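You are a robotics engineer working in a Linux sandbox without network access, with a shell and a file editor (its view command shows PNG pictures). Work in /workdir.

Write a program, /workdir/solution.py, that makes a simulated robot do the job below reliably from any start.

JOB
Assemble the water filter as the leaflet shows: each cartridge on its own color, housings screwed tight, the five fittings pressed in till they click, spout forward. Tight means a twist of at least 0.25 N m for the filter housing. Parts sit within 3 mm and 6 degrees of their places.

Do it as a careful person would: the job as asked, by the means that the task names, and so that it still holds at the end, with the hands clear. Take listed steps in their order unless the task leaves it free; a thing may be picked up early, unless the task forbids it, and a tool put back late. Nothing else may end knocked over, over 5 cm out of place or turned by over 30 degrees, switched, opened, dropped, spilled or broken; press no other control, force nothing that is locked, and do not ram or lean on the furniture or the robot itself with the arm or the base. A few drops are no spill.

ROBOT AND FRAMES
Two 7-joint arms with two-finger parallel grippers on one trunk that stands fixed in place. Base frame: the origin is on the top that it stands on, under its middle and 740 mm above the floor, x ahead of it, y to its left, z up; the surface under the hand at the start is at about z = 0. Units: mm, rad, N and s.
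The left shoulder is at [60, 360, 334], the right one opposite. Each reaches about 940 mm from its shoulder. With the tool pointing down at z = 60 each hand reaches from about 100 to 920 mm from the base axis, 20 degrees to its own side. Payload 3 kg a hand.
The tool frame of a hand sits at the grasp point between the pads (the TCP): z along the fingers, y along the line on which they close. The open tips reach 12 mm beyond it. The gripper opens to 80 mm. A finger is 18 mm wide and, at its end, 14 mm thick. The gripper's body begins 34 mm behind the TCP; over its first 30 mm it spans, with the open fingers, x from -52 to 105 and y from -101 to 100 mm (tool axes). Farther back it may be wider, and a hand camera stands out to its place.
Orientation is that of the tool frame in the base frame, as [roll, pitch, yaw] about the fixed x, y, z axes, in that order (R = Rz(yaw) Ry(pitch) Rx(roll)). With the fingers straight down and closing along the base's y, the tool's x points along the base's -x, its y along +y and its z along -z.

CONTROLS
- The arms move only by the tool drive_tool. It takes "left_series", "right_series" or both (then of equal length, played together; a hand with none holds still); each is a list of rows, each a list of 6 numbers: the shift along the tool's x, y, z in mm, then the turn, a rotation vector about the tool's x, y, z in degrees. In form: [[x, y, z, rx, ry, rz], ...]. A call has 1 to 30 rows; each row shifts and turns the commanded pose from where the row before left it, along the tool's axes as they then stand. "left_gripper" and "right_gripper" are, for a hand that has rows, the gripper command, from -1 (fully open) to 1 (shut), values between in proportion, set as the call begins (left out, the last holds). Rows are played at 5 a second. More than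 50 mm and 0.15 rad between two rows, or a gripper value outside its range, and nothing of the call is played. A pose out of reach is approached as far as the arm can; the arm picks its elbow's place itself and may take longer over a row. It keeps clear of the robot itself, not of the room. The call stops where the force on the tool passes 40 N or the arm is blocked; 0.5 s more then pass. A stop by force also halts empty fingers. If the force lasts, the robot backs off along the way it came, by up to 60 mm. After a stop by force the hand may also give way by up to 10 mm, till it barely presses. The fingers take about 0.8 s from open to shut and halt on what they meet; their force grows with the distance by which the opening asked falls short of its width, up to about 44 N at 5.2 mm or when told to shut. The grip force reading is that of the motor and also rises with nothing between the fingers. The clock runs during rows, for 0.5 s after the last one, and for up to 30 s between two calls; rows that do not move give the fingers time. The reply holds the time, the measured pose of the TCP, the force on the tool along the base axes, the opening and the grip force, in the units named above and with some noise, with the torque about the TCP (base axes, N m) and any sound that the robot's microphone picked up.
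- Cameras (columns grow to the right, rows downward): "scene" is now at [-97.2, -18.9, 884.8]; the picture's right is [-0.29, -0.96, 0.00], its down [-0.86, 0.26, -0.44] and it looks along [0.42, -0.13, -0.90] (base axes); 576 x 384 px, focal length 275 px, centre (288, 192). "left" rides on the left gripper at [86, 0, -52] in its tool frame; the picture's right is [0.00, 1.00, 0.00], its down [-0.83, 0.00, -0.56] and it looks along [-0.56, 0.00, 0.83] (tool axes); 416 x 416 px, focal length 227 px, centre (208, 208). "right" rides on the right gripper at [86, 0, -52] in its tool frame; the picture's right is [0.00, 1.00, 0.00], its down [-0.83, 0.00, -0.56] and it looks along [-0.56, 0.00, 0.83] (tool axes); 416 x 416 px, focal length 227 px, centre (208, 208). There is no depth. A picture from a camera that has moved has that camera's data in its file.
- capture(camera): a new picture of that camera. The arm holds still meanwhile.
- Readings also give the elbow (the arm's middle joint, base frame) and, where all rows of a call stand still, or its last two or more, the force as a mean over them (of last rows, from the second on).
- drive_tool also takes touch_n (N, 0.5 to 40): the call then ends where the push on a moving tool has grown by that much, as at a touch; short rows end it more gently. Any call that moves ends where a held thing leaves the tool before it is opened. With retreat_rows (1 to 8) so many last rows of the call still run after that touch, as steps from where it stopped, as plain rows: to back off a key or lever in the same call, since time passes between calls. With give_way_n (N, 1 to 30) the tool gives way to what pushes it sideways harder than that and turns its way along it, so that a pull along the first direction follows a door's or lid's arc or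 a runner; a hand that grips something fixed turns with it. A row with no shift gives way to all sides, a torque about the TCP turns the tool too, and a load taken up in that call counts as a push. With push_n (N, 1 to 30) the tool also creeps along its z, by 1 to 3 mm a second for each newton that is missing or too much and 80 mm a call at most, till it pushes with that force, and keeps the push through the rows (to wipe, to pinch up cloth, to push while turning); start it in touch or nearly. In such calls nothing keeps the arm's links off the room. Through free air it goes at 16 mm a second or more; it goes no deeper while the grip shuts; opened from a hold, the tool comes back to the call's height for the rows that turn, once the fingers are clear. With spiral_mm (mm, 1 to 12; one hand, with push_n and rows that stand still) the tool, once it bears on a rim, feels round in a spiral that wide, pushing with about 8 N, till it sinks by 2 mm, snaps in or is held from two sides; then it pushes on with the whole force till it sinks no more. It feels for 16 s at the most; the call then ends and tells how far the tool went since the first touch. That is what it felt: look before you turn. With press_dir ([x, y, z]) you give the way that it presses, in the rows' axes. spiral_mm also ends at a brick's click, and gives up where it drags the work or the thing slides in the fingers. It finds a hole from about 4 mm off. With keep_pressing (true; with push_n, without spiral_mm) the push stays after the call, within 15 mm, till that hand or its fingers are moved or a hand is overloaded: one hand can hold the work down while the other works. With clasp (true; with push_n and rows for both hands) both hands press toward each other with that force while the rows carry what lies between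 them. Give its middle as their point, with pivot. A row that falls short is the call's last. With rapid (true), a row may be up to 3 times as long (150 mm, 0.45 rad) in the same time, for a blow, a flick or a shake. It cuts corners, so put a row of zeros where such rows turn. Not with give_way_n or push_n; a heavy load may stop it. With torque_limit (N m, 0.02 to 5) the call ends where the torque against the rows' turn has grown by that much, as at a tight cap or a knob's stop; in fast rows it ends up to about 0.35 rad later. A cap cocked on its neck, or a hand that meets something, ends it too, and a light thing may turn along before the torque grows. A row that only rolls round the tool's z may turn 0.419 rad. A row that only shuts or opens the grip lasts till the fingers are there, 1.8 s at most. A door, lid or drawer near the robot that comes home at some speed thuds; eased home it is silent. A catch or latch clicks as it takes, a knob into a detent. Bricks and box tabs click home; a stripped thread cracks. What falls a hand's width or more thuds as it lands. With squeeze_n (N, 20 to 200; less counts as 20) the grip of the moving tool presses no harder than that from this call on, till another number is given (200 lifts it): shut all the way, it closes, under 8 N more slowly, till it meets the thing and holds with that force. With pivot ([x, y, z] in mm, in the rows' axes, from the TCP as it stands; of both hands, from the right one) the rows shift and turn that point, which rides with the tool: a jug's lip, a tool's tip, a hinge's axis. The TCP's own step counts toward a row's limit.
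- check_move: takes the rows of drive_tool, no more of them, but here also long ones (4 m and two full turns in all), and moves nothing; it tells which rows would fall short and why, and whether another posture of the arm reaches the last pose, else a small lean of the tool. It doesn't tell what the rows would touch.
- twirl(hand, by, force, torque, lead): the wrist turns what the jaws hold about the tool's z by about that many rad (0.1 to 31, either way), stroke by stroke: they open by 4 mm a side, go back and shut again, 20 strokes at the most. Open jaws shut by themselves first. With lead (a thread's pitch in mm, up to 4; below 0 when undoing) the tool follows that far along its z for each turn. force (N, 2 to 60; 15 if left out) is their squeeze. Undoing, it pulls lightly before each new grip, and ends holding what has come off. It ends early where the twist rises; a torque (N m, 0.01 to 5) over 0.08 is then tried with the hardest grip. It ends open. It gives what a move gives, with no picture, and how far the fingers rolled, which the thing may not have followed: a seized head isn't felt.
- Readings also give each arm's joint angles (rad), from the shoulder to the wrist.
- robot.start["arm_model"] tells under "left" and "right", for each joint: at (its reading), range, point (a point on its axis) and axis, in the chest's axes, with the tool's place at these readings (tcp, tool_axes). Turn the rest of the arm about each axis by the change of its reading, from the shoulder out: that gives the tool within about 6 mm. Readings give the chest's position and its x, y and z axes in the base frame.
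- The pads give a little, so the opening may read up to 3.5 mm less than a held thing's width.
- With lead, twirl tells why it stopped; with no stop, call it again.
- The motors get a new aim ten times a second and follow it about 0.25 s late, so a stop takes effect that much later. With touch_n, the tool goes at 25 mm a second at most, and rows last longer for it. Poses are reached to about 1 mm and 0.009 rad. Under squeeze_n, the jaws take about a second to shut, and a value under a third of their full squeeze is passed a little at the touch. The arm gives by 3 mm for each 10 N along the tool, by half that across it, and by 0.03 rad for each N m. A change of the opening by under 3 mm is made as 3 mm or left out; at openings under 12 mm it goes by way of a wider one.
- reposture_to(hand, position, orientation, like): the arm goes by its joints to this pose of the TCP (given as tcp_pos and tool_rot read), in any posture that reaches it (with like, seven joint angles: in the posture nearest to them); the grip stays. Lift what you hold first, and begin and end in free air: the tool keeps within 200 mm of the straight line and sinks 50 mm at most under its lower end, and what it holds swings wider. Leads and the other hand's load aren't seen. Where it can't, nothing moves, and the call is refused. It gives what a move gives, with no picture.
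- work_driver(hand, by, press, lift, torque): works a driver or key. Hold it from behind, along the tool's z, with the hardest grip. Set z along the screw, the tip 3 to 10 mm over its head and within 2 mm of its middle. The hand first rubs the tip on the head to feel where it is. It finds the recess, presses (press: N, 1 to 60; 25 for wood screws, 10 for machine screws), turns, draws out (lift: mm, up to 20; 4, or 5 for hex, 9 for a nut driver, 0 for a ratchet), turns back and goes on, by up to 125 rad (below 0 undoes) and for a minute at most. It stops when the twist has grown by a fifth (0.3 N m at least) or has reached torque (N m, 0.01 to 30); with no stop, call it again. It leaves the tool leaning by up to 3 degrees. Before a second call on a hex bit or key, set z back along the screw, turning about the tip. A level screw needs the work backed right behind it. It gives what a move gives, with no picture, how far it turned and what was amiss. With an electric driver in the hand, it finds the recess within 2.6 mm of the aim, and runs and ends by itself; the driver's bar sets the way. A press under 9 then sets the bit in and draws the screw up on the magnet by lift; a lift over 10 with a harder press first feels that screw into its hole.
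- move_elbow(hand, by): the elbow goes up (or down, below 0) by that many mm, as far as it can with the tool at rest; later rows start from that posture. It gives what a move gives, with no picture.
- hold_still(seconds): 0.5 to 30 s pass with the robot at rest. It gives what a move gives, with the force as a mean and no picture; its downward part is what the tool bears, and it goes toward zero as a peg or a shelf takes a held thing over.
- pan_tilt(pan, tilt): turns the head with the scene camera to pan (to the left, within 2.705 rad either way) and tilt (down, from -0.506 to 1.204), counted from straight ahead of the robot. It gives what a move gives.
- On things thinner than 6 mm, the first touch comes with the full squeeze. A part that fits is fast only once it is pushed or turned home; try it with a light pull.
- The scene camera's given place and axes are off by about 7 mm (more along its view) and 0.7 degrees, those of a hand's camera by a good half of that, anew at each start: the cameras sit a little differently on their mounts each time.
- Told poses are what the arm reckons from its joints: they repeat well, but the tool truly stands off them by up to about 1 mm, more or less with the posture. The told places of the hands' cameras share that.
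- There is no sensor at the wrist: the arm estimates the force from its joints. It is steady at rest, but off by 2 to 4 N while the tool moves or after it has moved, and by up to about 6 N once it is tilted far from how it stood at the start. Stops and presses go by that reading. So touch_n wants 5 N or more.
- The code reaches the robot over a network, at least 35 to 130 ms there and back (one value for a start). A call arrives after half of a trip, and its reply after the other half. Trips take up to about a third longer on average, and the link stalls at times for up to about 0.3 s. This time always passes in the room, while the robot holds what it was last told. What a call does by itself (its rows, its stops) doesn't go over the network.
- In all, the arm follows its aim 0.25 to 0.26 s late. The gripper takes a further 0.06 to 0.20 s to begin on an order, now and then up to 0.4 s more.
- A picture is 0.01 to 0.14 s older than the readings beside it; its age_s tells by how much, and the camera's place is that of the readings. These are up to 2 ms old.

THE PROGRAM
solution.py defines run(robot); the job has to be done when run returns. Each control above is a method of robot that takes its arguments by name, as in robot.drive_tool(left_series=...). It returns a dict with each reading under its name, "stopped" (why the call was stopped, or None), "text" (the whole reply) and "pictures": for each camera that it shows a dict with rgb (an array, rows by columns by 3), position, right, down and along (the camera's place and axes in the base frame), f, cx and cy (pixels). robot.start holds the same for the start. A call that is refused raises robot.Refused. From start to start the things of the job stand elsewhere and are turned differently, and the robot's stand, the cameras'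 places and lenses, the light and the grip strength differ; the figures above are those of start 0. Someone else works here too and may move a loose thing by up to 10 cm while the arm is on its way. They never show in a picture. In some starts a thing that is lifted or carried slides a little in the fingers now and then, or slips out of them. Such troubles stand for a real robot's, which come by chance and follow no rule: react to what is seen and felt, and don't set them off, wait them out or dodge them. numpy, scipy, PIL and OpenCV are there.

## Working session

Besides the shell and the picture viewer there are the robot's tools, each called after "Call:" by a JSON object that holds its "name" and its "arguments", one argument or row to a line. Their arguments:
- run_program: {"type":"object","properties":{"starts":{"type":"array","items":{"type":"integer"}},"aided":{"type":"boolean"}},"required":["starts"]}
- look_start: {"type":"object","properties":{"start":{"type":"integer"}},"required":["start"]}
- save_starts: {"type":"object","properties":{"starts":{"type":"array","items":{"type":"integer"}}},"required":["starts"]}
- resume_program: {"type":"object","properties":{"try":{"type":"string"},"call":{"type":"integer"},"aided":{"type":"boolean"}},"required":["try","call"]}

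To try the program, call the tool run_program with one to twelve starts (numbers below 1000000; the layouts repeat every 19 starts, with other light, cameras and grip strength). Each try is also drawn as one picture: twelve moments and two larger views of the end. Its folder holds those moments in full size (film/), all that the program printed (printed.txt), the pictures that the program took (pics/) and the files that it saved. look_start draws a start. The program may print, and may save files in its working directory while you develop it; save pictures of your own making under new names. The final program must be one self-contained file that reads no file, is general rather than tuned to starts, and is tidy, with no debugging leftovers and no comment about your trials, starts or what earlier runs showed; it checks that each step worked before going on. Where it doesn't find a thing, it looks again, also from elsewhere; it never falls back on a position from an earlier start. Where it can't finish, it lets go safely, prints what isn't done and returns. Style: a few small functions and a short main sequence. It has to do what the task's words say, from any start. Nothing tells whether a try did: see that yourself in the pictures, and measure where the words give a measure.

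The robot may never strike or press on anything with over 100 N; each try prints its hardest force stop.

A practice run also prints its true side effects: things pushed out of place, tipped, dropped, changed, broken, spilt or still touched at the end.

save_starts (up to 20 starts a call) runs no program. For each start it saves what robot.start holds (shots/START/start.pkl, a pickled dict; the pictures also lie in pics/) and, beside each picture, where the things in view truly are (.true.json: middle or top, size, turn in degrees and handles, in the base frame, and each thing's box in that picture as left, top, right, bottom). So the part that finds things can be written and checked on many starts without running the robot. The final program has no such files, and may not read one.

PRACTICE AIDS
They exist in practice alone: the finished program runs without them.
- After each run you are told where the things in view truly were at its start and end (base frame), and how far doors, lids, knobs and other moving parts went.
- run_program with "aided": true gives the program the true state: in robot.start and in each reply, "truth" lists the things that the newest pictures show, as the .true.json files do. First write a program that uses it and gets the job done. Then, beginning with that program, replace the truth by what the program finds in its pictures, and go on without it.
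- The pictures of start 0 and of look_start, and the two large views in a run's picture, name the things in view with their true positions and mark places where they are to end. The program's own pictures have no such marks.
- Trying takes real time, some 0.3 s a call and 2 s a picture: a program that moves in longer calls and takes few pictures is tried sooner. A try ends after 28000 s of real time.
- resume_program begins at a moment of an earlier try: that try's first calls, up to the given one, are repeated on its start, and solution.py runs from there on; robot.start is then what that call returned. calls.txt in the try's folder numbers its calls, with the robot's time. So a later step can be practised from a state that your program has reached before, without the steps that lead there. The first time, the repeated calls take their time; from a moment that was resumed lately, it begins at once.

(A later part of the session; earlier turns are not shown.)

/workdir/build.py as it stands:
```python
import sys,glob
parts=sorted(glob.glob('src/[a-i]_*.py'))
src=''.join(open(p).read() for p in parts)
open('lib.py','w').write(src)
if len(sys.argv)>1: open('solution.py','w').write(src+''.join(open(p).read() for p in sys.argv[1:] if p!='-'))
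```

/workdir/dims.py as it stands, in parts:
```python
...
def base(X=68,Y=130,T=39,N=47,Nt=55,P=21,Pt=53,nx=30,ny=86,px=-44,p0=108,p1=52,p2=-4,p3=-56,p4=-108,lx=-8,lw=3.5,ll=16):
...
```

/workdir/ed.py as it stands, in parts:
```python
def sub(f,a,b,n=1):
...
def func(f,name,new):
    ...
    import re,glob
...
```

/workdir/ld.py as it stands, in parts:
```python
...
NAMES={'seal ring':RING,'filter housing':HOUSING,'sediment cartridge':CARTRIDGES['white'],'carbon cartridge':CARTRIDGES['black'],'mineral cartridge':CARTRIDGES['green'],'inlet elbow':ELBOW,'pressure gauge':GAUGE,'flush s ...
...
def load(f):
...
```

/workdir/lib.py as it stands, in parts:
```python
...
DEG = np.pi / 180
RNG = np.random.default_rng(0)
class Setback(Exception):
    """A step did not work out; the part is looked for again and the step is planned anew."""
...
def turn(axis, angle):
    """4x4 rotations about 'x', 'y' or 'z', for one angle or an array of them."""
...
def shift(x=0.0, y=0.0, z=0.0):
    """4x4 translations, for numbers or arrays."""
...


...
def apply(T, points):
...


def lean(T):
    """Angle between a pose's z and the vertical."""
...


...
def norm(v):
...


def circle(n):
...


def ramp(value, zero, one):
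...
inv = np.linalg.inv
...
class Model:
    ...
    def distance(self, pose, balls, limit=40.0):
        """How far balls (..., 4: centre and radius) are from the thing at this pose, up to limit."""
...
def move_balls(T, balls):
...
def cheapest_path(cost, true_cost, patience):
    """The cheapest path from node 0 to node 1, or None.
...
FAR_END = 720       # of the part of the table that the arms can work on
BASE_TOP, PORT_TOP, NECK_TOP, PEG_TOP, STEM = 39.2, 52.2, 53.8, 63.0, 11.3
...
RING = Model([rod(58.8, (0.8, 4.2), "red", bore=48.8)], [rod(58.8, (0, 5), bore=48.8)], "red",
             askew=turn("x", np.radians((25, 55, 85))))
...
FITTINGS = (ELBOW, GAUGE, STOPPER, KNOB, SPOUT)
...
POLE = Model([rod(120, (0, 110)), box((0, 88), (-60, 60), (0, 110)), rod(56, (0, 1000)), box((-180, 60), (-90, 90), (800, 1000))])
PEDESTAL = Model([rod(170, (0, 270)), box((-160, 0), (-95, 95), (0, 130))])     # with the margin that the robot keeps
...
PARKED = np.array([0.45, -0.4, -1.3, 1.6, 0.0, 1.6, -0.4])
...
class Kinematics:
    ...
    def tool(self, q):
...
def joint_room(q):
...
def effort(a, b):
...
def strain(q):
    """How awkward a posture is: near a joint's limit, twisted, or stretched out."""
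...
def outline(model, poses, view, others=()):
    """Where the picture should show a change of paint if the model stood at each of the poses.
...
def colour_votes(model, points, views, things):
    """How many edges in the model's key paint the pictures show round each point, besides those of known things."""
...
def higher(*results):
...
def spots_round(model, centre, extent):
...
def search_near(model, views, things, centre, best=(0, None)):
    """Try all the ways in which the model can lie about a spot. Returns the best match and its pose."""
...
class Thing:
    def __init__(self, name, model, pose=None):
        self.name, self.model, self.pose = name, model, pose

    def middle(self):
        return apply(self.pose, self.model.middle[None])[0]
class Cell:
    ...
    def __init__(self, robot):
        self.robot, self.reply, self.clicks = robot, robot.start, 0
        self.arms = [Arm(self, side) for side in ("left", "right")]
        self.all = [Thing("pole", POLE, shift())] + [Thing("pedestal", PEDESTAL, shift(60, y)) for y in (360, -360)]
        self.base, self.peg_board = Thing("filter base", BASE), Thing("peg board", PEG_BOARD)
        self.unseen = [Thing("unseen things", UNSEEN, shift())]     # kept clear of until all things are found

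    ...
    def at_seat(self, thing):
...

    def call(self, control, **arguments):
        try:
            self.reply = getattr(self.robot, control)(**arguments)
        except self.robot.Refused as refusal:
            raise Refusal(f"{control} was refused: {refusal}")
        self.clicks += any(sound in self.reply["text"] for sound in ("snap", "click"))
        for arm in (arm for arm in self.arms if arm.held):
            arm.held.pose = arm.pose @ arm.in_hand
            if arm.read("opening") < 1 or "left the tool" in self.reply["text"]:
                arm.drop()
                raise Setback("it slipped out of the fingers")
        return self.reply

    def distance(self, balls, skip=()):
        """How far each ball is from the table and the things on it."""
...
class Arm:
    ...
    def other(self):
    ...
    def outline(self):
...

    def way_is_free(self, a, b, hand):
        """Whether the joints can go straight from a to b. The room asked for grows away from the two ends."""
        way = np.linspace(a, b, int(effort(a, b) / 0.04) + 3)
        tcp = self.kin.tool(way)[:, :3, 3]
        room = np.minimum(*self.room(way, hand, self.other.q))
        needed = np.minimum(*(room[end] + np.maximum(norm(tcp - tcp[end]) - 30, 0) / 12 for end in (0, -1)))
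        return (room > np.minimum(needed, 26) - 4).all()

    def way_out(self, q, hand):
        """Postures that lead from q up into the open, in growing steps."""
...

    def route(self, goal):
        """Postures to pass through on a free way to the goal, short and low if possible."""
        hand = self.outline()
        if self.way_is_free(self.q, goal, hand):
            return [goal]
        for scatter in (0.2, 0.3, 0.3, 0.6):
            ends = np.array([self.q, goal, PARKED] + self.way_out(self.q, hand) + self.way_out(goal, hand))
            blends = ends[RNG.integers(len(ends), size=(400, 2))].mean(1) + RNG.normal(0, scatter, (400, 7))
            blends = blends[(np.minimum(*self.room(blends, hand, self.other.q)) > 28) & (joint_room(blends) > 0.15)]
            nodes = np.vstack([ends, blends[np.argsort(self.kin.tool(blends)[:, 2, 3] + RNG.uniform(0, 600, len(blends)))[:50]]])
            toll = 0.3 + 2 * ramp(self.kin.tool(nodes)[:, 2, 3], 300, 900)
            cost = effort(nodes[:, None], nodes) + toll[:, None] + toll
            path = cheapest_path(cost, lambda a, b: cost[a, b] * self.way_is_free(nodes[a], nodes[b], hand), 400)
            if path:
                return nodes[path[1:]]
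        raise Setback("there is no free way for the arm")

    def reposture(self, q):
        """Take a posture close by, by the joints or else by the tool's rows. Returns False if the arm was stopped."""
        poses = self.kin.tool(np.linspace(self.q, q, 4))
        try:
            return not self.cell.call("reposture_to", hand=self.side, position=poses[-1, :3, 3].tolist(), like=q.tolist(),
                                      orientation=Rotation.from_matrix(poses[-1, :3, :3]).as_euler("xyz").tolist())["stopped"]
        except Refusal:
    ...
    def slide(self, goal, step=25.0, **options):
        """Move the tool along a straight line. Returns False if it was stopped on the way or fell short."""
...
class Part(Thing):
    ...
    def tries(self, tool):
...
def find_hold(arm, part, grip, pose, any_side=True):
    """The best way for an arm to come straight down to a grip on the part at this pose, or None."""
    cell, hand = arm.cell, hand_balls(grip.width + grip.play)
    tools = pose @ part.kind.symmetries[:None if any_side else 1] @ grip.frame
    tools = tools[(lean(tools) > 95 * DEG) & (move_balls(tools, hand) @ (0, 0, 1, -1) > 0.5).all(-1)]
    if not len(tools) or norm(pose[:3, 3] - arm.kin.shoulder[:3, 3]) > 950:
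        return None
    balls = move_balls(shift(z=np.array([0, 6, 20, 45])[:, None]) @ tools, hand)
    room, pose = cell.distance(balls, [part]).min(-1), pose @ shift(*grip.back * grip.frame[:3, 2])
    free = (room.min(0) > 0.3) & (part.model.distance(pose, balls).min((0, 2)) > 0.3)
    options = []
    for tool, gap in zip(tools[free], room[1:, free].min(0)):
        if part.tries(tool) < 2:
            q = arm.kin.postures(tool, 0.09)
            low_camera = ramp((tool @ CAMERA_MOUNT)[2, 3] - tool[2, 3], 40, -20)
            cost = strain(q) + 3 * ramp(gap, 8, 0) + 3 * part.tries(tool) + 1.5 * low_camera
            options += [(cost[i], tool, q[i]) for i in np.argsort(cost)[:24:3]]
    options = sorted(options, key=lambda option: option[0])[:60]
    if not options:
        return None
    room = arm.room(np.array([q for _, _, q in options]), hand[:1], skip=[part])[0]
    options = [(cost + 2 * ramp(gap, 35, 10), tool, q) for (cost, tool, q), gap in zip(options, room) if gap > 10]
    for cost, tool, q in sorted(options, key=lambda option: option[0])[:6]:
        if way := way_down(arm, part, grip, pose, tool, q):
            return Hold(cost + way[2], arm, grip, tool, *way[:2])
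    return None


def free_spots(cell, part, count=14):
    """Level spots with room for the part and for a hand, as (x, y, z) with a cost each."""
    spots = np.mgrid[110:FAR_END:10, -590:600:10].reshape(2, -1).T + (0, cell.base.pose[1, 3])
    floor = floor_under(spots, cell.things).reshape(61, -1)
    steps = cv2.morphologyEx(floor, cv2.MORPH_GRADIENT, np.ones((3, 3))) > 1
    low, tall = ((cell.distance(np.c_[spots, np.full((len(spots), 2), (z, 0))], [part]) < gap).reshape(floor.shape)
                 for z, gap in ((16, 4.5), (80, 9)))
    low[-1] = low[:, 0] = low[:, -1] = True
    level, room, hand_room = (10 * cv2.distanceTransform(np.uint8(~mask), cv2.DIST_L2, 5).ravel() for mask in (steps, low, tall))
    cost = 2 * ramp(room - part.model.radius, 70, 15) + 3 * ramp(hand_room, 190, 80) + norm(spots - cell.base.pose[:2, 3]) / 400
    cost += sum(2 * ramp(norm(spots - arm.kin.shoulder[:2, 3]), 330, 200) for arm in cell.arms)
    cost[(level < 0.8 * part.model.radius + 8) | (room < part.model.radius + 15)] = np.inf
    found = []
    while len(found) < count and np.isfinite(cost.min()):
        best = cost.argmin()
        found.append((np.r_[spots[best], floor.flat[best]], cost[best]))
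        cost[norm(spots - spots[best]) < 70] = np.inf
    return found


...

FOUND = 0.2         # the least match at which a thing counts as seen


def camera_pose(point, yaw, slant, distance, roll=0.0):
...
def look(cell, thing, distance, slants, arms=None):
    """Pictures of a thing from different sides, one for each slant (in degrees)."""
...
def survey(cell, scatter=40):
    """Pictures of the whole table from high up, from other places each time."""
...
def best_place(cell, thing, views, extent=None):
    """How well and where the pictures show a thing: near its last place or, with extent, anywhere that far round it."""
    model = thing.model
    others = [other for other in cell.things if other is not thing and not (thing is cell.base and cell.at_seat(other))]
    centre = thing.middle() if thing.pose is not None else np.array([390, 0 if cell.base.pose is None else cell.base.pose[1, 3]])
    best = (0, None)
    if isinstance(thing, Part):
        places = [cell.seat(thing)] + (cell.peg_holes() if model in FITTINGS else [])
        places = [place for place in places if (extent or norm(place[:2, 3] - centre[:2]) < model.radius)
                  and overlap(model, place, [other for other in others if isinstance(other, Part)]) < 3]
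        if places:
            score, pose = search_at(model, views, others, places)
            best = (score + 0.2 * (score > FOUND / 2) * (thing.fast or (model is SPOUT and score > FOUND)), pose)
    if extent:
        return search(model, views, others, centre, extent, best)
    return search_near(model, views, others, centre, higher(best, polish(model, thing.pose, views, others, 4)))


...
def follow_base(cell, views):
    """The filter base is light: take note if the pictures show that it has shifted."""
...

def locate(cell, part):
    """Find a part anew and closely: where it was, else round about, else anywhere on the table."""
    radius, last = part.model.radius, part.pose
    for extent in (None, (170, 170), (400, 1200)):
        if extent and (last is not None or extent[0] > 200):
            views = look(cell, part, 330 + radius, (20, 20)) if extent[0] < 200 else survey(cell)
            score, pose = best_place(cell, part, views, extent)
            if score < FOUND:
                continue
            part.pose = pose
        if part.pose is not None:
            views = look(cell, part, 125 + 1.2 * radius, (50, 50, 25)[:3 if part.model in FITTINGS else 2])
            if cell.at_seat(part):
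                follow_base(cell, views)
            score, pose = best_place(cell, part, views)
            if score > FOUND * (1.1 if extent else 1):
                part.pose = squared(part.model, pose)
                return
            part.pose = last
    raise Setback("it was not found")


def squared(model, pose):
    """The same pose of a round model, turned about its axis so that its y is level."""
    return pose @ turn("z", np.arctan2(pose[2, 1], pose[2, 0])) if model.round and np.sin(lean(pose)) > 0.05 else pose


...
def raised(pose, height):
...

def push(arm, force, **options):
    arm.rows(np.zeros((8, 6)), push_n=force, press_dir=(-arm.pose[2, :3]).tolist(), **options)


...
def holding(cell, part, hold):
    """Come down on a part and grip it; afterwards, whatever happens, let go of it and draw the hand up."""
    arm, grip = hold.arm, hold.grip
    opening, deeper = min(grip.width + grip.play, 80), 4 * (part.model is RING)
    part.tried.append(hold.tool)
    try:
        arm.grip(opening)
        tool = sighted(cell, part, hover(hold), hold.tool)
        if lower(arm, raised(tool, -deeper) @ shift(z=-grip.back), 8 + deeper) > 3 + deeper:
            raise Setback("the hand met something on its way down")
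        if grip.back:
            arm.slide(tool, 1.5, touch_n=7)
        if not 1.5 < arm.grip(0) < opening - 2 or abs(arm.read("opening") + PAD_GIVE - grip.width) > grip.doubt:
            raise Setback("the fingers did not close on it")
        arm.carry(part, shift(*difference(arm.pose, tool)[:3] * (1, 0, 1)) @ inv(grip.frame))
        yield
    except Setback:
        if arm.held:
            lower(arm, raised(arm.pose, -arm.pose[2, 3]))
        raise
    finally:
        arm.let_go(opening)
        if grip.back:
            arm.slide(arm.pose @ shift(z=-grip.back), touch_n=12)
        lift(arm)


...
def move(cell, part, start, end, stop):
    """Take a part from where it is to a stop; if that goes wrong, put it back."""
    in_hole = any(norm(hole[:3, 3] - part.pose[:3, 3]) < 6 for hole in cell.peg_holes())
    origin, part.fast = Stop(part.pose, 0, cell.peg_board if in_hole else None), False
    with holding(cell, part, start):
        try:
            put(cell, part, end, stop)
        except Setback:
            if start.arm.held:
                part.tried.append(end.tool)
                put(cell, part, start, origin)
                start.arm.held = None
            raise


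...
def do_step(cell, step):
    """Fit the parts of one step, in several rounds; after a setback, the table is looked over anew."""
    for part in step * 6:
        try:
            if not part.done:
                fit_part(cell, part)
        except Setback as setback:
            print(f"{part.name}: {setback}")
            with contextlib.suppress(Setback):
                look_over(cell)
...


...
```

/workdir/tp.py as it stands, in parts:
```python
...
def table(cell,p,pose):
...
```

```bash
cd /workdir && cat src/a_geom.py; cat x_e1.py x_res.py; cat t76.py ld.py tp.py pl.py par.sh
```

```text
"""Assembles the water filter in the leaflet's order: seal rings, cartridges, housings, fittings, spout.

Every thing has a model made of boxes and cylinders. The models are fitted to the hand cameras'
pictures, and the same models tell which grasps and arm paths are free. Units: mm, rad, N.
"""
import contextlib
import itertools
from collections import namedtuple

import cv2
import numpy as np
from scipy.sparse.csgraph import dijkstra
from scipy.spatial.transform import Rotation

DEG = np.pi / 180
RNG = np.random.default_rng(0)


class Setback(Exception):
    """A step did not work out; the part is looked for again and the step is planned anew."""


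class Refusal(Setback):
    """The robot refused a call, and nothing moved."""


# ---------------------------------------------------------------- geometry

def turn(axis, angle):
    """4x4 rotations about 'x', 'y' or 'z', for one angle or an array of them."""
    i, j = {"x": (1, 2), "y": (2, 0), "z": (0, 1)}[axis]
    T = np.zeros(np.shape(angle) + (4, 4)) + np.eye(4)
    T[..., i, i] = T[..., j, j] = np.cos(angle)
    T[..., j, i] = np.sin(angle)
    T[..., i, j] = -np.sin(angle)
    return T


def shift(x=0.0, y=0.0, z=0.0):
    """4x4 translations, for numbers or arrays."""
    xyz = np.stack(np.broadcast_arrays(x, y, z), -1)
    T = np.zeros(xyz.shape[:-1] + (4, 4)) + np.eye(4)
    T[..., :3, 3] = xyz
    return T


def small_motion(step):
    """The 4x4 matrix of a shift (step[:3]) and a rotation vector (step[3:])."""
    T = shift(*step[:3])
    T[:3, :3] = Rotation.from_rotvec(step[3:]).as_matrix()
    return T


def difference(a, b):
    """Shift and rotation vector that lead from pose a to pose b, in a's axes."""
    T = inv(a) @ b
    return np.r_[T[:3, 3], Rotation.from_matrix(T[:3, :3]).as_rotvec()]


def apply(T, points):
    return points @ np.swapaxes(T[..., :3, :3], -1, -2) + T[..., None, :3, 3]


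def lean(T):
    """Angle between a pose's z and the vertical."""
    return np.arccos(np.clip(T[..., 2, 2], -1, 1))


def heading(T):
    return np.arctan2(T[1, 0], T[0, 0])


def norm(v):
    return np.linalg.norm(v, axis=-1)


def circle(n):
    return np.arange(n) * 2 * np.pi / n


def ramp(value, zero, one):
    return np.clip((value - zero) / (one - zero), 0, 1)


inv = np.linalg.inv
Piece = namedtuple("Piece", "frame half round bore paint")


def box(x, y, z, paint=None, frame=np.eye(4)):
    """A box over the three ranges."""
    span = np.array([x, y, z], float)
    return Piece(frame @ shift(*span.mean(1)), np.ptp(span, axis=1) / 2, False, 0, paint)


def rod(diameter, z, paint=None, frame=np.eye(4), bore=0):
    """A cylinder or a tube along z."""
    r = diameter / 2
    return box((-r, r), (-r, r), z, paint, frame)._replace(round=True, bore=bore / 2)


def corners(piece):
    """Points whose convex hull is the piece."""
    flat = np.c_[np.cos(circle(32)), np.sin(circle(32))] if piece.round else [(1, 1), (1, -1), (-1, -1), (-1, 1)]
    unit = np.vstack([np.c_[flat, np.full(len(flat), z)] for z in (-1, 1)])
    return apply(piece.frame, unit * piece.half)


def depth_outside(piece, points):
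    """Signed distance of points (in the model's frame) from the piece."""
    p = np.abs((points - piece.frame[:3, 3]) @ piece.frame[:3, :3])
    d = p - piece.half
    if piece.round:
        r = norm(p[..., :2])
        d = np.stack([np.maximum(r - piece.half[0], piece.bore - r) if piece.bore else r - piece.half[0], d[..., 2]], -1)
    return norm(np.maximum(d, 0)) + np.minimum(d.max(-1), 0)


def ray_hit(piece, origins, rays):
    """How far along each ray the piece begins; inf where the ray misses it."""
    o, d = (origins - piece.frame[:3, 3]) @ piece.frame[:3, :3], rays @ piece.frame[:3, :3] + 1e-9
    middle, half = -o / d, piece.half / np.abs(d)
    if not piece.round:
        near, far = (middle - half).max(-1), (middle + half).min(-1)
    else:
        speed = d[..., 0] ** 2 + d[..., 1] ** 2
        closest = -(o[..., 0] * d[..., 0] + o[..., 1] * d[..., 1]) / speed
        miss = (o[..., 0] ** 2 + o[..., 1] ** 2) / speed - closest ** 2
        outer, inner = (np.sqrt(np.maximum(r ** 2 / speed - miss, 0)) for r in (piece.half[0], piece.bore))
        near = np.maximum(closest - outer, middle[..., 2] - half[..., 2])
        far = np.minimum(closest + outer, middle[..., 2] + half[..., 2])
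        near = np.where(np.abs(near - closest) < inner, closest + inner, near)
    return np.where((near < far) & (near > 0), near, np.inf)


def edges(piece, spacing):
    """Points on a piece's sharp edges, and the edges' directions there."""
    points = []
    if piece.round:
        for r in {piece.half[0], piece.bore} - {0}:
            points += [((r * np.cos(a), r * np.sin(a), z), (-np.sin(a), np.cos(a), 0))
                       for a in circle(int(max(6 * r / spacing, min(2 * r, 18)))) for z in (-piece.half[2], piece.half[2])]
    else:
        for i in range(3):
            points += [(np.roll((t, u, v), i) * piece.half, np.eye(3)[i])
                       for t in spread(2 * piece.half[i] / spacing) for u in (-1, 1) for v in (-1, 1)]
    points = np.array(points) @ piece.frame[:3, :3].T
    points[:, 0] += piece.frame[:3, 3]
    return points


def spread(count):
    """About that many numbers, evenly spread between -1 and 1."""
    count = int(count + 0.7)
    return (2 * np.arange(count) + 1) / max(count, 1) - 1


class Model:
    """The shape of a thing: painted pieces for the cameras, and the hull that the hands keep off.

    key is the paint to look for first, leans are the angles from upright at which the thing can rest,
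    headings the ways in which it may be turned when it stands, and askew further turns to look for.
    """

    def __init__(self, pieces, hull=None, key=None, leans=(0,), headings=(0,), askew=()):
        self.pieces, self.hull, self.key = pieces, hull or pieces, key
        self.points = np.vstack([corners(p) for p in self.hull])
        self.low, self.high = self.points.min(0), self.points.max(0)
        self.middle = (self.low + self.high) / 2
        self.radius = norm(self.points - self.middle).max()
        self.spacing = self.radius / 9
        self.edges = np.vstack([edges(p, self.spacing) for p in pieces])
        self.round = len(headings) == 1
        self.leans = np.array(leans) * DEG
        self.rests = np.array([turn("z", a) @ turn("x", b) for b in self.leans
                               for a in (circle(30) if np.sin(b) > 0.1 else headings)]
                              + [turn("z", a) @ tilted for tilted in askew for a in circle(20)])

    def set_down(self, turns, spots):
        """Poses with these turns that have the middle over the spots and the lowest point at their height."""
        points = apply(turns, self.points - self.middle)
        return shift(spots[..., 0], spots[..., 1], spots[..., 2] - points[..., 2].min(-1)) @ turns @ shift(*-self.middle)

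    def distance(self, pose, balls, limit=40.0):
        """How far balls (..., 4: centre and radius) are from the thing at this pose, up to limit."""
        result = np.full(balls.shape[:-1], limit)
        local = (balls[..., :3] - pose[:3, 3]) @ pose[:3, :3]
        near = np.maximum(self.low - local, local - self.high).max(-1) < balls[..., 3] + limit
        if near.any():
            local, radii = local[near], balls[..., 3][near]
            result[near] = np.minimum(limit, np.min([depth_outside(p, local) for p in self.hull], 0) - radii)
        return result


def move_balls(T, balls):
    centres = apply(T, balls[:, :3])
    return np.concatenate([centres, np.broadcast_to(balls[:, 3:], centres.shape[:-1] + (1,))], -1)


def ball_grid(xs, ys, zs, radius):
    return np.array([(x, y, z, radius) for x in xs for y in ys for z in zs], float)


def cheapest_path(cost, true_cost, patience):
    """The cheapest path from node 0 to node 1, or None.

    cost holds a guess for each edge (0: no edge); true_cost is asked only for edges on promising paths.
    """
    known = np.zeros(cost.shape, bool)
    for _ in range(patience):
        lengths, previous = dijkstra(cost, directed=False, indices=1, return_predecessors=True)
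        if np.isinf(lengths[0]):
            break
        path = [0]
        while path[-1] != 1:
            path.append(previous[path[-1]])
        for a, b in zip(path, path[1:]):
            if not known[a, b]:
                guess, known[a, b], known[b, a] = max(cost[a, b], cost[b, a]), True, True
                cost[a, b] = cost[b, a] = true_cost(a, b)
                if not 0 < cost[a, b] <= guess:
                    break
        else:
            return path
    return None


def _run(robot):
    import os
    a71 = 'start71' in os.getcwd(); VERBOSE[0]=1
    cell,steps,part=restore('/workdir/runs/031_start71/r0556.pkl' if a71 else '/workdir/runs/031_start72/r0812.pkl')
    arm=cell.arms[1]; op=float(arm.read('opening')); T0=arm.pose
    def rd(tag):
        arm.capture(); print(tag,'F',arm.read('ft_force'),[(t['name'][-5:],t['centre'],t['tilt'],t['yaw']) for t in SPY[0].truth if t['name'] in (part.name,'gray peg board')])
    arm.grip(0); rd('shut')
    start=arm.pose; stem=shift(*part.pose[:3,3])@shift(z=STEM/2); top=start[2,3]+STEM+3
    for k in range(5):
        ok=arm.slide(raised(start,STEM+3),1.5,touch_n=6); rd('pulled %s'%ok)
        if ok: break
        here=arm.pose
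        for a in circle(4):
            arm.slide(stem@turn('z',a)@turn('x',2*DEG)@turn('z',-a)@inv(stem)@here); rd('  rock %.0f'%(a/DEG))
        arm.slide(here); rd('  back')
    arm.slide(raised(start,25),5); rd('up')


# ================================================================ resume helpers
def restore(path):
    """A cell with the things of a dump."""
    d=pickle.load(open(path,'rb')); cell=Cell(SPY[0]); steps=leaflet_steps(); parts=sum(steps,[])
    cell.unseen=[]; d['things']=[t for t in d['things'] if t[0]!='unseen things']; F={t.name:t for t in [cell.base,cell.peg_board,Thing('rib board',RIB_BOARD),Thing('leaflet',LEAFLET)]}; cell.all+=[F[t[0]] for t in d['things'] if t[0] in F]+parts
    me=None
    for t,(n,P,(done,fast),it) in zip(cell.all,d['things']):
        assert t.name==n,(t.name,n); t.pose=P; t.fast=bool(fast); t.done=bool(done)
        if it: me=t
    for a,c in zip(cell.arms,d['ce']): a.camera_error=c
    for a,c in zip(cell.arms,d.get('casts',())): a.casts=list(c)*5
    if d.get('result') is not None and '/b' in path: me.pose=squared(me.model,d['result'])
    if 'left_tcp_pos' not in cell.reply: cell.call('hold_still',seconds=0.5)
    return cell,steps,me
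def shot(arm,tag):
    v=arm.capture(); snap(v,[],tag)
from ld import *
import time
d,V,others=load('runs/031_start76/b0265.pkl')
things=[Thing(n,NAMES[n],P) for n,P,_,me in d['things'] if P is not None and n in NAMES and not (n=='seal ring' and P[0,3]>600)]
sn=lib.search_near
def spy(model,views,things,centre,best=(0,None)):
    t=time.time(); r=sn(model,views,things,centre,(0,None)); print(centre.round(),'%.2f'%r[0],'%.1fs'%(time.time()-t)); return best
lib.search_near=spy
lib.search(RING,V,things,np.array([390,-150]),(330,640))
import cv2
cv2.imwrite('v/m.png',np.vstack([np.hstack([v.rgb[::-1,::-1,::-1] for v in V[i:i+3]]) for i in (0,3)]))
"load dumps of the harness"
from ds import *
import fake
NAMES={'seal ring':RING,'filter housing':HOUSING,'sediment cartridge':CARTRIDGES['white'],'carbon cartridge':CARTRIDGES['black'],'mineral cartridge':CARTRIDGES['green'],'inlet elbow':ELBOW,'pressure gauge':GAUGE,'flush stopper':STOPPER,'tap knob':KNOB,'filter spout':SPOUT,'filter base':BASE,'peg board':PEG_BOARD,'rib board':RIB_BOARD,'leaflet':LEAFLET,'pole':POLE,'pedestal':PEDESTAL}
def mkviews(d):
    arms={k:A(k) for k in('left','right')}; V=[]
    for a,c in zip(arms.values(),d['ce']): a.camera_error=c
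    for a,c in zip(arms.values(),d.get('casts') or ([np.zeros(2)],[np.zeros(2)])): a.casts=list(c)
    for pic,side,tool,op in d['views']:
        a=arms[side]; a.pose=tool; a.op=op; v=View(pic,a); v.rgb=pic['rgb']; V.append(v)
    return V
def load(f):
    d=pickle.load(open(f,'rb')); V=mkviews(d)
    others=[Thing(n,NAMES[n],P) for n,P,_,me in d['things'] if P is not None and not me and n in NAMES]
    return d,V,others
"offline planner test on fitted poses"
from ds import *
import sys,time,fake
def parts():
    P=[Part('seal ring',RING_KIND,shift(*at,BASE_TOP)) for at in NECKS.values()]
    P+=[Part(n+' cartridge',CARTRIDGE_KINDS[p],shift(*NECKS[p],BASE_TOP)) for n,p in(('sediment','white'),('carbon','black'),('mineral','green'))]
    P+=[Part('filter housing',HOUSING_KIND,shift(*at,44.5)) for at in NECKS.values()]
    for n,k,p,a in(('inlet elbow',ELBOW_KIND,'blue',90),('pressure gauge',GAUGE_KIND,'brass',0),('flush stopper',STOPPER_KIND,'red',0),('tap knob',KNOB_KIND,'black',0),('filter spout',SPOUT_KIND,'white',0)):
        P.append(Part(n,k,shift(*PORTS[p],PORT_TOP-STEM)@turn('z',a*DEG)))
    return P
def level(m,P):
    return P@turn('z',np.arctan2(P[2,1],P[2,0])) if m.round and lean(P)>.1 else P
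def setup(n):
    f,ce=pickle.load(open(f'v/fit{n}.pkl','rb')); cell=Cell(fake.Fake(lib,n)); cell.unseen=[]; P=parts(); M=dict(ITEMS); T=truths(log(n))
    for k,pose in f[3:]:
        p=next((p for p in P if p.name==k and p.pose is None),None)
        if p:
            p.pose=pose; d,dl,x=err(p,T)
            if p.model is RING: pose=shift(*pose[:2,3],18)
            else:
                if x['tilt']==0: pose=np.eye(4) if p.model.round else turn('z',heading(pose))
                if x['tilt']==180: pose=turn('x',np.pi)
                pose=shift(*(x['centre']-apply(pose,p.model.middle[None])[0]))@pose
                low=apply(pose,p.model.points); fl=floor_under(low[:,:2],cell.things)
                if p.model is not SPOUT: pose=shift(z=np.clip((fl-low[:,2]).max(),0,2))@pose
            if p.model is SPOUT: pose=cell.peg_holes()[0]
            p.pose=level(p.model,pose); cell.all.append(p)
        elif k=='filter base': cell.base.pose=pose; cell.all.append(cell.base)
        elif 'peg' in k: cell.peg_board.pose=pose; cell.all.append(cell.peg_board)
        else: cell.all.append(Thing(k,M[k],pose))
    return cell,P
def why(arm,part,grip,pose):
    cell, hand = arm.cell, hand_balls(grip.width + grip.play)
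    tools = pose @ part.kind.symmetries @ grip.frame
    tools = tools[(lean(tools) > 95 * DEG) & (move_balls(tools, hand) @ (0, 0, 1, -1) > 0.5).all(-1)]
    if not len(tools): return '-'
    balls = move_balls(shift(z=np.array([0, 6, 20, 45])[:, None]) @ tools, hand)
    room = cell.distance(balls, [part]).min((0,2)); own=part.model.distance(pose, balls).min((0, 2))
    if room.max()<.3:
        b=balls[:,room.argmax()]; t=min((t for t in cell.things if t is not part),key=lambda t:t.model.distance(t.pose,b).min()); return f'{t.name.split()[-1]}{room.max():.0f}'
    if own[room>.3].max()<.3: return 'own%.0f'%own.max()
    q=np.vstack([arm.kin.postures(t,.09) for t in tools[(room>.3)&(own>.3)]])
    if not len(q): return 'ik'
    r=arm.room(q,hand[:1],skip=[part])[0]
    if r.max()<10: return 'link%.0f'%r.max()
    h=find_hold(arm,part,grip,pose)
    return 'OK%.1f'%h.cost if h else 'rise'
def table(cell,p,pose):
    for arm in cell.arms: print(' ',p.name,np.round(pose[:3,3]),np.round(pose[:3,2],1),arm.side,' '.join(f"{np.arccos(-g.frame[2,2])/DEG:.0f}/{g.width:.0f}:{w}" for g in p.grips() if g.play>5 and (w:=why(arm,p,g,pose))!='-'))
for n in map(int,sys.argv[1:] if __name__=='__main__' else []):
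    cell,P=setup(n); out=''; t0=time.time()
    def go(p,clear=None):
        global out
        t=time.time(); o=p; p,(a,b,stop)=(p,clear) if clear else next_move(cell,p); out+='{spo}'*(o is not p); G=a.grip.frame; last=stop.fixture is cell.base
        out+=f"{a.arm.side[0]}{np.arccos(-G[2,2])/DEG:.0f}"+('!' if a.grip.cost>=2 else '')+(f"({a.cost:.0f},{b.cost:.0f})" if max(a.cost,b.cost)>2.5 else '')+('' if last else '>H>' if stop.fixture else f'>{lean(b.tool@inv(G))/DEG:.0f}>')+('' if time.time()-t<5 else f'[{time.time()-t:.0f}s]')
        arm=a.arm; cell.robot.op[arm.side]=a.grip.width+a.grip.play; cell.reply=cell.robot.rep()
        for tag,h in(('toA',a),('toB',b),('park',None)):
            t=time.time()
            try: arm.travel(h.q if h else PARKED)
            except Setback:
                out+=' NOWAY-'+tag+' '; pickle.dump(dict(side=arm.side,q=arm.q,other=arm.other.q,goal=h.q if h else PARKED,hand=arm.outline(),things=[(t.name,t.pose) for t in cell.things if t is not arm.held]),open(f'v/noway{n}_{len(out)}.pkl','wb'))
                cell.robot.q[arm.side]=h.q if h else PARKED; cell.reply=cell.robot.rep()
            if time.time()-t>4: out+='[route %.0fs]'%(time.time()-t)
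            if h is a: arm.carry(p,inv(G))
            elif h is b: arm.held=None; p.pose=b.tool@inv(G)
        p.pose=b.tool@inv(G); p.pose=level(p.model,p.pose if stop.fixture else at_rest(p.model,p.pose,cell.things)); p.done=p.fast=last
    lib.locate=lambda c,p:None; lib.move=lambda c,p,*m:(globals().__setitem__('out',out+' ASIDE '+p.name[-7:]+':'),go(p,m))
    for group in (P[:3],P[3:6],P[6:9],P[9:13],P[13:]):
        k=P.index(group[-1])+1
        if 3<k<14: free_hemmed_in(cell,P[:k],{6:P[6:9],9:P[9:13],13:P[13:]}[k])
        for rnd in range(3):
            for p in group:
                if p.done: continue
                out+=' '+p.name.split()[-1][:3]+':'
                try:
                    for i in range(6):
                        if not p.done: go(p)
                except Setback:
                    out+='X'
        for p in group:
            if not p.done: out+=' FAIL'
            p.pose=cell.seat(p); p.done=p.fast=True
    print(n,'%.0fs'%(time.time()-t0),out,flush=True)
"planner from a dump"
from tp import *
def restore(path,n=0):
    d=pickle.load(open(path,'rb')); cell=Cell(fake.Fake(lib,n)); steps=leaflet_steps(); parts=sum(steps,[]); cell.unseen=[]
    F={t.name:t for t in [cell.base,cell.peg_board,Thing('rib board',RIB_BOARD),Thing('leaflet',LEAFLET)]}; cell.all+=[F[t[0]] for t in d['things'] if t[0] in F]+parts; me=None
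    for t,(n,P,(done,fast),it) in zip(cell.all,[t for t in d['things'] if t[0]!='unseen things']):
        assert t.name==n,(t.name,n); t.pose=P; t.fast=bool(fast); t.done=bool(done)
        if it: me=t
    for a,q in zip(cell.arms,d['qs']): cell.robot.q[a.side]=q
    cell.reply=cell.robot.rep()
    return cell,parts,me
def show(m):
    a,b,stop=m; G=a.grip.frame
    print(a.arm.side,'tilt %.0f w%.0f/%.0f cost %.1f,%.1f,%.1f'%(np.arccos(-G[2,2])/DEG*np.sign(G[2,0]+1e-6),a.grip.width,a.grip.play,a.grip.cost,a.cost,b.cost),stop.fixture and stop.fixture.name,stop.pose[:3,3].round(),'lean %.0f hd %.0f'%(lean(stop.pose)/DEG,heading(stop.pose)/DEG))
# par.sh "cmd" : runs cmd on all layouts with two processes
export OMP_NUM_THREADS=1
$1 0 2 4 6 8 10 12 14 16 18 > v/o1 2>&1 &
$1 1 3 5 7 9 11 13 15 17 > v/o2 2>&1; wait; cat v/o1 v/o2 | sort -n -s
```

```bash
cd /workdir && cp -r src src_bak_031 && cat > e35.py <<'EOF'
from ed import *
# 1 pull out
sub('h','''def push(arm, force, **options):''','''def pull_out(arm):
    """Draw the held fitting gently out of the hole that it stands in; where it jams, rock it free."""
    clear = raised(arm.pose, STEM + 3)
    for angle in np.radians((2, 2, 3, 3, 4, 4)):
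        if arm.slide(clear, 1.5, touch_n=6):
            return
        here, stem = arm.pose, shift(*arm.held.pose[:3, 3]) @ shift(z=STEM / 2)
        for rocked in stem @ turn("z", circle(4)) @ turn("x", angle) @ turn("z", -circle(4)) @ inv(stem) @ here:
            arm.slide(rocked)
        arm.slide(here)
    raise Setback("it sticks in its hole")


def push(arm, force, **options):''')
sub('h','''    with holding(cell, part, start):
        try:
''','''    with holding(cell, part, start):
        if part.model in FITTINGS and lean(part.pose) < 20 * DEG:
            pull_out(start.arm)
        try:
''')
# 2 search
func('d','search','''
def search(model, views, things, centre, extent, best=(0, None), mirages=()):
    """Look for a model anywhere in an area, first where most of its key paint shows.

    mirages are spots where it has seemed to be before; they count for less.
    """
    spots = spots_round(model, centre, extent)[0]
    spots = spots[spots[:, 0] < FAR_END]
    height = min(np.ptp(apply(rest, model.points)[:, 2]) for rest in model.rests) / 2 + 7
    points = np.c_[spots, np.full(len(spots), height)]
    votes = colour_votes(model, points, views, things)
    points, votes = points[votes > 0.02], votes[votes > 0.02]
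    for thing in (t for t in things if t.model.radius < 100):
        votes[thing.model.distance(thing.pose, np.c_[points, 0 * votes], 1) < 0] = 0
    doubts = sum((norm(points[:, :2] - spot) < 1.5 * model.radius + 10 for spot in mirages), 0 * votes)
    for count in range(16):
        if not votes.any() or best[0] > 0.6 - 0.015 * count:
            break
        peak = (votes / (1 + doubts)).argmax()
        votes[norm(points - points[peak]) < 0.7 * model.radius + 8] = 0
        trust = max(0.8 ** doubts[peak], 0.5)
        score, pose = search_near(model, views, things, points[peak], (best[0] / trust, best[1]))
        best = score * trust, pose
    return best
''')
sub('g','return search(model, views, others, centre, extent, best)','return search(model, views, others, centre, extent, best, thing.mirages)')
sub('e','''        self.name, self.model, self.pose = name, model, pose
''','''        self.name, self.model, self.pose = name, model, pose
        self.mirages = []                       # spots where it seemed to be from afar, but not clearly from close by
''')
# 3 locate
sub('g','''FOUND = 0.2         # the least match at which a thing counts as seen
''','''FOUND = 0.2         # the least match at which a thing counts as seen
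SURE = 0.33         # a match so good that no other place needs to be looked at
''')
func('g','locate','''
def locate(cell, part):
    """Find a part anew and closely: where it was, else round about, else anywhere on the table."""
    radius, last, best = part.model.radius, part.pose, (FOUND, None)
    for extent in (None, (170, 170), (400, 1200)):
        if extent and (last is not None or extent[0] > 200):
            views = look(cell, part, 330 + radius, (20, 20)) if extent[0] < 200 else survey(cell)
            score, pose = best_place(cell, part, views, extent)
            if score < FOUND / (1 + bool(part.mirages)):
                continue
            part.pose = pose
        if part.pose is not None:
            views = look(cell, part, 125 + 1.2 * radius, (50, 50, 25)[:3 if part.model in FITTINGS else 2])
            if cell.at_seat(part):
                follow_base(cell, views)
            score, pose = best_place(cell, part, views)
            best = higher(best, (score * (0.9 if extent else 1), pose))
            if score > SURE:
                part.pose, part.mirages = squared(part.model, pose), []
                return
            part.mirages += [part.middle()[:2]] * bool(extent)
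            part.pose = last
    if best[1] is None:
        raise Setback("it was not found")
    part.pose = squared(part.model, best[1])
''')
# 5 pedestal
sub('e','''        self.all = [Thing("pole", POLE, shift())] + [Thing("pedestal", PEDESTAL, shift(60, y)) for y in (360, -360)]
''','''        self.pedestals = [Thing("pedestal", PEDESTAL, shift(60, y)) for y in (360, -360)]
        self.all = [Thing("pole", POLE, shift())] + self.pedestals
''')
sub('f','''            cost = strain(q) + 3 * ramp(gap, 8, 0) + 3 * part.tries(tool) + 1.5 * low_camera
''','''            own_gap = min(PEDESTAL.distance(pedestal.pose, move_balls(tool, hand)).min() for pedestal in cell.pedestals)
            cost = strain(q) + 3 * ramp(gap, 8, 0) + 3 * part.tries(tool) + 1.5 * low_camera + 10 * ramp(own_gap, 21, 13)
''')
sub('h','''            raise Setback("the hand met something on its way down")
''','''            part.tried += [hold.tool] * (not cell.reply["stopped"])     # what is out of reach isn't worth a second try
            raise Setback("the hand did not get down to it")
''')
sub('i','step * 6','step * 10')
# 4 table edge
sub('f','''    cost += sum(2 * ramp(norm(spots - arm.kin.shoulder[:2, 3]), 330, 200) for arm in cell.arms)
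''','''    cost += sum(2 * ramp(norm(spots - arm.kin.shoulder[:2, 3]), 330, 200) for arm in cell.arms)
    cost += 3 * ramp(np.abs(spots[:, 1] - cell.base.pose[1, 3]), 400, 560)
''')
func('e','    way_is_free','''
    def way_is_free(self, a, b, hand, fence):
        """Whether the joints can go straight from a to b. The room asked for grows away from the two ends."""
        way = np.linspace(a, b, int(effort(a, b) / 0.04) + 3)
        tcp = self.kin.tool(way)[:, :3, 3]
        if (self.cell.off_centre(tcp) > fence).any():
            return False
        room = np.minimum(*self.room(way, hand, self.other.q))
        needed = np.minimum(*(room[end] + np.maximum(norm(tcp - tcp[end]) - 30, 0) / 12 for end in (0, -1)))
        return (room > np.minimum(needed, 26) - 4).all()
''')
func('e','    route','''
    def route(self, goal):
        """Postures to pass through on a free way to the goal.

        If possible, the way is short and low, and takes a held part no nearer to the table's edges than it has to.
        """
        hand, inner = self.outline(), self.cell.off_centre(self.kin.tool(np.array([self.q, goal]))[:, :3, 3]).max(0)
        fences = [np.maximum(inner, (260, 400)) + 15] * 2 * bool(self.held) + [np.inf] * 4
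        for fence, scatter in zip(fences, (0.2, 0.3, 0.3, 0.6, 0.3, 0.6)):
            if self.way_is_free(self.q, goal, hand, fence):
                return [goal]
            ends = np.array([self.q, goal, PARKED] + self.way_out(self.q, hand) + self.way_out(goal, hand))
            blends = ends[RNG.integers(len(ends), size=(400, 2))].mean(1) + RNG.normal(0, scatter, (400, 7))
            blends = blends[(self.cell.off_centre(self.kin.tool(blends)[:, :3, 3]) < fence).all(1)]
            blends = blends[(np.minimum(*self.room(blends, hand, self.other.q)) > 28) & (joint_room(blends) > 0.15)]
            nodes = np.vstack([ends, blends[np.argsort(self.kin.tool(blends)[:, 2, 3] + RNG.uniform(0, 600, len(blends)))[:50]]])
            toll = 0.3 + 2 * ramp(self.kin.tool(nodes)[:, 2, 3], 300, 900)
            cost = effort(nodes[:, None], nodes) + toll[:, None] + toll
            path = cheapest_path(cost, lambda a, b: cost[a, b] * self.way_is_free(nodes[a], nodes[b], hand, fence), 400)
            if path:
                return nodes[path[1:]]
        raise Setback("there is no free way for the arm")
''')
sub('e','''    def call(self, control, **arguments):''','''    def off_centre(self, points):
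        """How far points are from the middle of the work, along x and along y."""
        return np.abs(points[..., :2] - (380, 0 if self.base.pose is None else self.base.pose[1, 3]))

    def call(self, control, **arguments):''')
EOF
python3 e35.py && python3 build.py && python3 unused.py; awk 'length>130{print FILENAME": "FNR}' src/[a-i]_*.py; grep -n "way_is_free" *.py | grep -v "^lib\|^solution\|^e[0-9]" | head
```

```text
unused def run
[]
undefined set()
```

```bash
cd /workdir && export OMP_NUM_THREADS=1 && cat > t76b.py <<'EOF'
from ld import *
import time
d,V,others=load('runs/031_start76/b0265.pkl')
things=[Thing(n,NAMES[n],P) for n,P,_,me in d['things'] if P is not None and n in NAMES and not (n=='seal ring' and P[0,3]>600)]
for mir in ([],):
    t=time.time(); s,P=lib.search(RING,V,things,np.array([390,-150]),(330,640),(0,None),mir); print(s,P[:3,3].round(),'%.0fs'%(time.time()-t))
print([ (t['name'],t['centre']) for t in d['truth'] if 'ring' in t['name']])
EOF
python3 t76b.py; cat fake.py | head -60; (timeout 3000 bash par.sh "python3 tp.py" > v/tp_new.txt 2>&1 &)
```

```text
0.7328379730046172 [198. 260.  18.] 4s
[('seal ring', [198.0, 260.0, 21.0]), ('seal ring', [286.0, -235.0, 42.0]), ('seal ring', [285.0, -149.0, 42.0])]
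"kinematic stand-in for the robot (offline planner tests)"
import numpy as np,pickle,json,re,glob
from scipy.spatial.transform import Rotation
def truth(n):
    out=[]
    for f in glob.glob(f'shots/{n}/**/*.true.json',recursive=True):
        j=json.load(open(f)); j=j if isinstance(j,list) else j.get('things',j)
        for t in j:
            if not any(o['name']==t['name'] and o.get('centre')==t.get('centre') for o in out): out.append(t)
    return out
class Fake:
    class Refused(Exception): pass
    def __init__(s,S,n):
        s.S=S; s.start=pickle.load(open(f'shots/{n}/start.pkl','rb')); s.start['truth']=s.truth=truth(n)
        s.k={h:S.Kinematics(h) for h in('left','right')}; s.q={h:np.array(s.start[h+'_joint angles']) for h in s.k}; s.op={h:80 for h in s.k}; s.t=0
    def rep(s):
        r=dict(time=s.t,stopped=None,text='',truth=s.truth)
        for h in s.k:
            T=s.k[h].tool(s.q[h]); r[h+'_tcp_pos']=T[:3,3]; r[h+'_tool_rot']=Rotation.from_matrix(T[:3,:3]).as_euler('xyz'); r[h+'_joint angles']=s.q[h]; r[h+'_opening']=s.op[h]
        return r
    def reposture_to(s,hand,position,orientation,like):
        s.t+=1+np.abs(s.q[hand]-like).max()*2; s.q[hand]=np.array(like); return s.rep()
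    def pan_tilt(s,**k): return s.rep()
    def capture(s,camera): return dict(pictures={camera:None},truth=s.truth)
```

```bash
cd /workdir && sleep 560; cat v/o1 v/o2 | cut -c1-400
```

```text
0 110s  rin:r0(0,4) rin:r15!(1,3) rin:l0(2,3) car:r15 car:l0 car:l30 hou:r70>0>r0 hou:r110>90>r55>0>l0 hou:r45>0>l0 elb:{spo}r75(0,3)>H>r90!>90>r45>H>r60! gau:r10(0,3) sto:r90!(21,1)>82>r45(0,5) kno:r60>H>l10 spo:r75(3,0)>H>l0
2 111s  rin:l15! rin:l0(2,4)[route 6s] rin:r35!(0,3) car:r30 car:r0 car:l30 hou:r75>0>r0 hou:r45>0>r0 hou:r70>0>r0 elb:{spo}l90!>82>[12s]l90!>90>l60>H>r10(1,3) gau:r45[route 21s] sto:l45(1,4) kno:r45 spo:l15
4 187s  rin:r0(0,3) rin:r0(0,3) rin:l0(2,3) car:r15 car:r0 car:l45>0>l15 hou:r45>0>r0 hou:l75>0>l0 hou:r45>0>r0 elb:l90!(3,1)>90>l60>H>r32 gau:l149(25,0)>103> NOWAY-toA [route 38s] NOWAY-toB [route 76s]r60(0,3) sto:r60(3,0)>H>r45 kno:l32 spo:l0
6 106s  rin:r0(1,3) rin:r35!(0,3) rin:l0(1,3) ASIDE housing:l70>90> car:r30 car:r15 car:l45>0>r30 hou:l45>0>[route 6s]r0 hou:l110>90>l70>0>r0(3,0) hou:l55>0>l0 elb:l90!(19,0)>90>l60>H>r10(3,3) gau:l90!>90>[8s]l60(0,4)[route 6s] sto:l90!>82>l45(0,4) kno:l45(0,3) spo:l15
1 97s  rin:l35!(0,3) rin:l0(1,4)[route 15s] rin:r15! car:l30 car:r0 car:l30 hou:r75>0>r0 hou:r55>0>r0 hou:r45>0>r0 elb:l90(18,0)>90>l60>H>r10(1,3)[route 5s] gau:r32 sto:r130!>82>l45(0,4) kno:r32 spo:l15
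3 78s  rin:r15! rin:l0(2,4)[route 4s] rin:l0(1,3) car:l30 car:r0 car:l30 hou:l110>90>l70>0>r0 hou:r70>0>r0 hou:r70>0>r0 elb:l114!>87>l60>H>r10(1,3) gau:r32 sto:l45(4,4) kno:r60 spo:l15
5 103s  rin:r0(3,3) rin:l15!(2,3) rin:l0(1,3) car:l30 car:r0 car:l30 hou:l110>90>l45>0>r0 hou:r75>0>r0 hou:r70>0>r0 elb:l106!>106>l60>H>[route 4s]r10(2,3) gau:r60 sto:r90(3,0)>82>[route 10s][route 14s]l60(2,4) kno:r32 spo:l15
7 105s  rin:r0(1,3) rin:l15!(1,3) rin:l0(1,3) car:l30 car:r0 car:l30 hou:l130>90>l45>0>r0 hou:r55>0>r0 hou:l110>90>l70>0>l0 elb:r90(5,0)>90>l60>H>r10(1,3)[route 4s] gau:r60 sto:l180!>180>[28s]l135>104>l45(0,4) kno:r32 spo:l15
9 74s  rin:r35!(1,3) rin:l15!(2,3) rin:l0(1,3) ASIDE housing:r75>90> car:l30 car:r0 car:l30 hou:r55(0,3)>0>r0 hou:r45>0>r0 hou:r45>0>r0 elb:l60>H>r10(1,3) gau:r45 sto:l90!>82>l60(1,4) kno:r32 spo:l15
11 80s  rin:r0(0,3) rin:r0(0,3) rin:r0(1,4) car:r0 car:l0 car:r30 hou:l0 hou:r75>0>r0 hou:r45>0>l0 elb:l90!>90>r60>H>[5s]l10>H>r32 gau:l32 sto:r60!(8,5)[route 8s] kno:r32 spo:r15(3,3)
```

```bash
cd /workdir; sleep 330; cat v/o1 v/o2 | sort -n -s | cut -c1-400 | sed -n '9,$p'; pgrep -f tp.py; ls -t v/*.txt v/noway* | head
```

```text
8 69s  rin:l15! rin:l15! rin:r0(1,3) car:l30 car:r0 car:l15 hou:r55>0>r0 hou:r70>0>r0 hou:r70>0>r0 elb:l60>H>r10(3,3) gau:r60 sto:l90!>82>l45(0,4) kno:r32 spo:l15
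9 74s  rin:r35!(1,3) rin:l15!(2,3) rin:l0(1,3) ASIDE housing:r75>90> car:l30 car:r0 car:l30 hou:r55(0,3)>0>r0 hou:r45>0>r0 hou:r45>0>r0 elb:l60>H>r10(1,3) gau:r45 sto:l90!>82>l60(1,4) kno:r32 spo:l15
10 101s  rin:r35!(0,3) rin:l0(1,4)[route 8s] rin:l0(2,3) car:l30 car:r0 car:l30 hou:r75>0>r0 hou:r45>0>r0 hou:r110>90>r45>0>r0[route 6s] elb:l110>90>l60>H>r10(1,3)[route 4s] gau:r60 sto:l83!>82>[5s]l45(0,4)[route 4s] kno:r45 spo:l15
11 80s  rin:r0(0,3) rin:r0(0,3) rin:r0(1,4) car:r0 car:l0 car:r30 hou:l0 hou:r75>0>r0 hou:r45>0>l0 elb:l90!>90>r60>H>[5s]l10>H>r32 gau:l32 sto:r60!(8,5)[route 8s] kno:r32 spo:r15(3,3)
12 87s  rin:r35!(1,3) rin:l15!(1,3) rin:l0(1,3) car:l30 car:r90>90>r75>0>r0 car:l15 hou:r90>90>r45>0>r0 hou:l130>90>l70>0>r0 hou:r55>0>r0 elb:l90!>93>l60>H>[route 4s]r10(1,3) gau:r45 sto:l90!(17,1)>82>l45(0,4) kno:r32 spo:l15
13 81s  rin:r0(0,3) rin:r0(0,3) rin:l0(2,3) car:l30 car:r0 car:l15 hou:l70>0>r0 hou:l70>0>r0 hou:r55>0>r0 elb:{spo}l0>H>l110>90>r45>H>r45[route 4s] gau:l45 sto:l110!(20,2)>82>r45 kno:l32 spo:l0
14 100s  rin:r0(1,3) rin:r0(0,3) rin:l0(2,3) car:r0 car:r0 car:l30 hou:l110>90>r55>0>r0 hou:l75>0>r0 hou:r45>0>r0[route 4s] elb:l65!>90>r45(0,3)>H>[route 5s]r32 gau:l45 sto:r45(2,3) kno:l135>104>l60[route 6s] spo:l0
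15 101s  rin:r0(0,3) rin:r0(1,4) rin:l0(1,3) car:r0 car:l0 car:l0 hou:r70>0>r0 hou:l110>90>r45>0>r0 hou:l70(4,0)>0>l0 elb:r111!>91>r45>90>[5s]r60>H>[6s]r10(3,3) gau:l32 sto:{spo}r45>H>[5s]r90!>82>r60(1,4) kno:{spo}r75>H>[7s]l32 spo:r15(3,5)
16 91s  rin:r0(0,3) rin:l0(1,3) rin:l0(1,3) car:l75>0>l0 car:l0 car:l30 hou:r70>0>r0 hou:l110>90>r45>0>l0 hou:r55>0>l0 elb:r90!(3,0)>90>[route 7s]r60>H>l10(2,3) gau:r10(1,3) sto:r75>82>[route 4s]r60(1,4) kno:r10(1,3) spo:r45>H>l0
17 112s  rin:r0(0,3) rin:l0(1,3) rin:l0(1,3) car:l0 car:l0 car:r30 hou:r55>0>r0 hou:r70>0>l0 hou:r75>0>l0 elb:r90!>90>[route 7s]r60>H>l10(2,3) gau:r75!(3,1)>55>[route 5s][route 12s]l20 sto:r90!(3,1)>82>r60(1,4) kno:r135>104>[route 4s]r60(1,10) spo:r45>H>l0
18 88s  rin:r35!(0,3) rin:r0(0,3) rin:l0(1,3) car:r15 car:r0 car:l30 hou:r45>0>r0 hou:l75>0>l0 hou:l70>0>l0 elb:l90!>90>l60>H>r32 gau:l45 sto:r130!>82>r45(1,3)[route 13s] kno:l32 spo:l0
v/tp_new.txt
v/noway4_184.pkl
v/noway4_162.pkl
v/tp_out.txt
v/noway17_208.pkl
v/noway17_186.pkl
v/tp.txt
v/noway18_254.pkl
v/noway18_231.pkl
v/noway18_203.pkl
```

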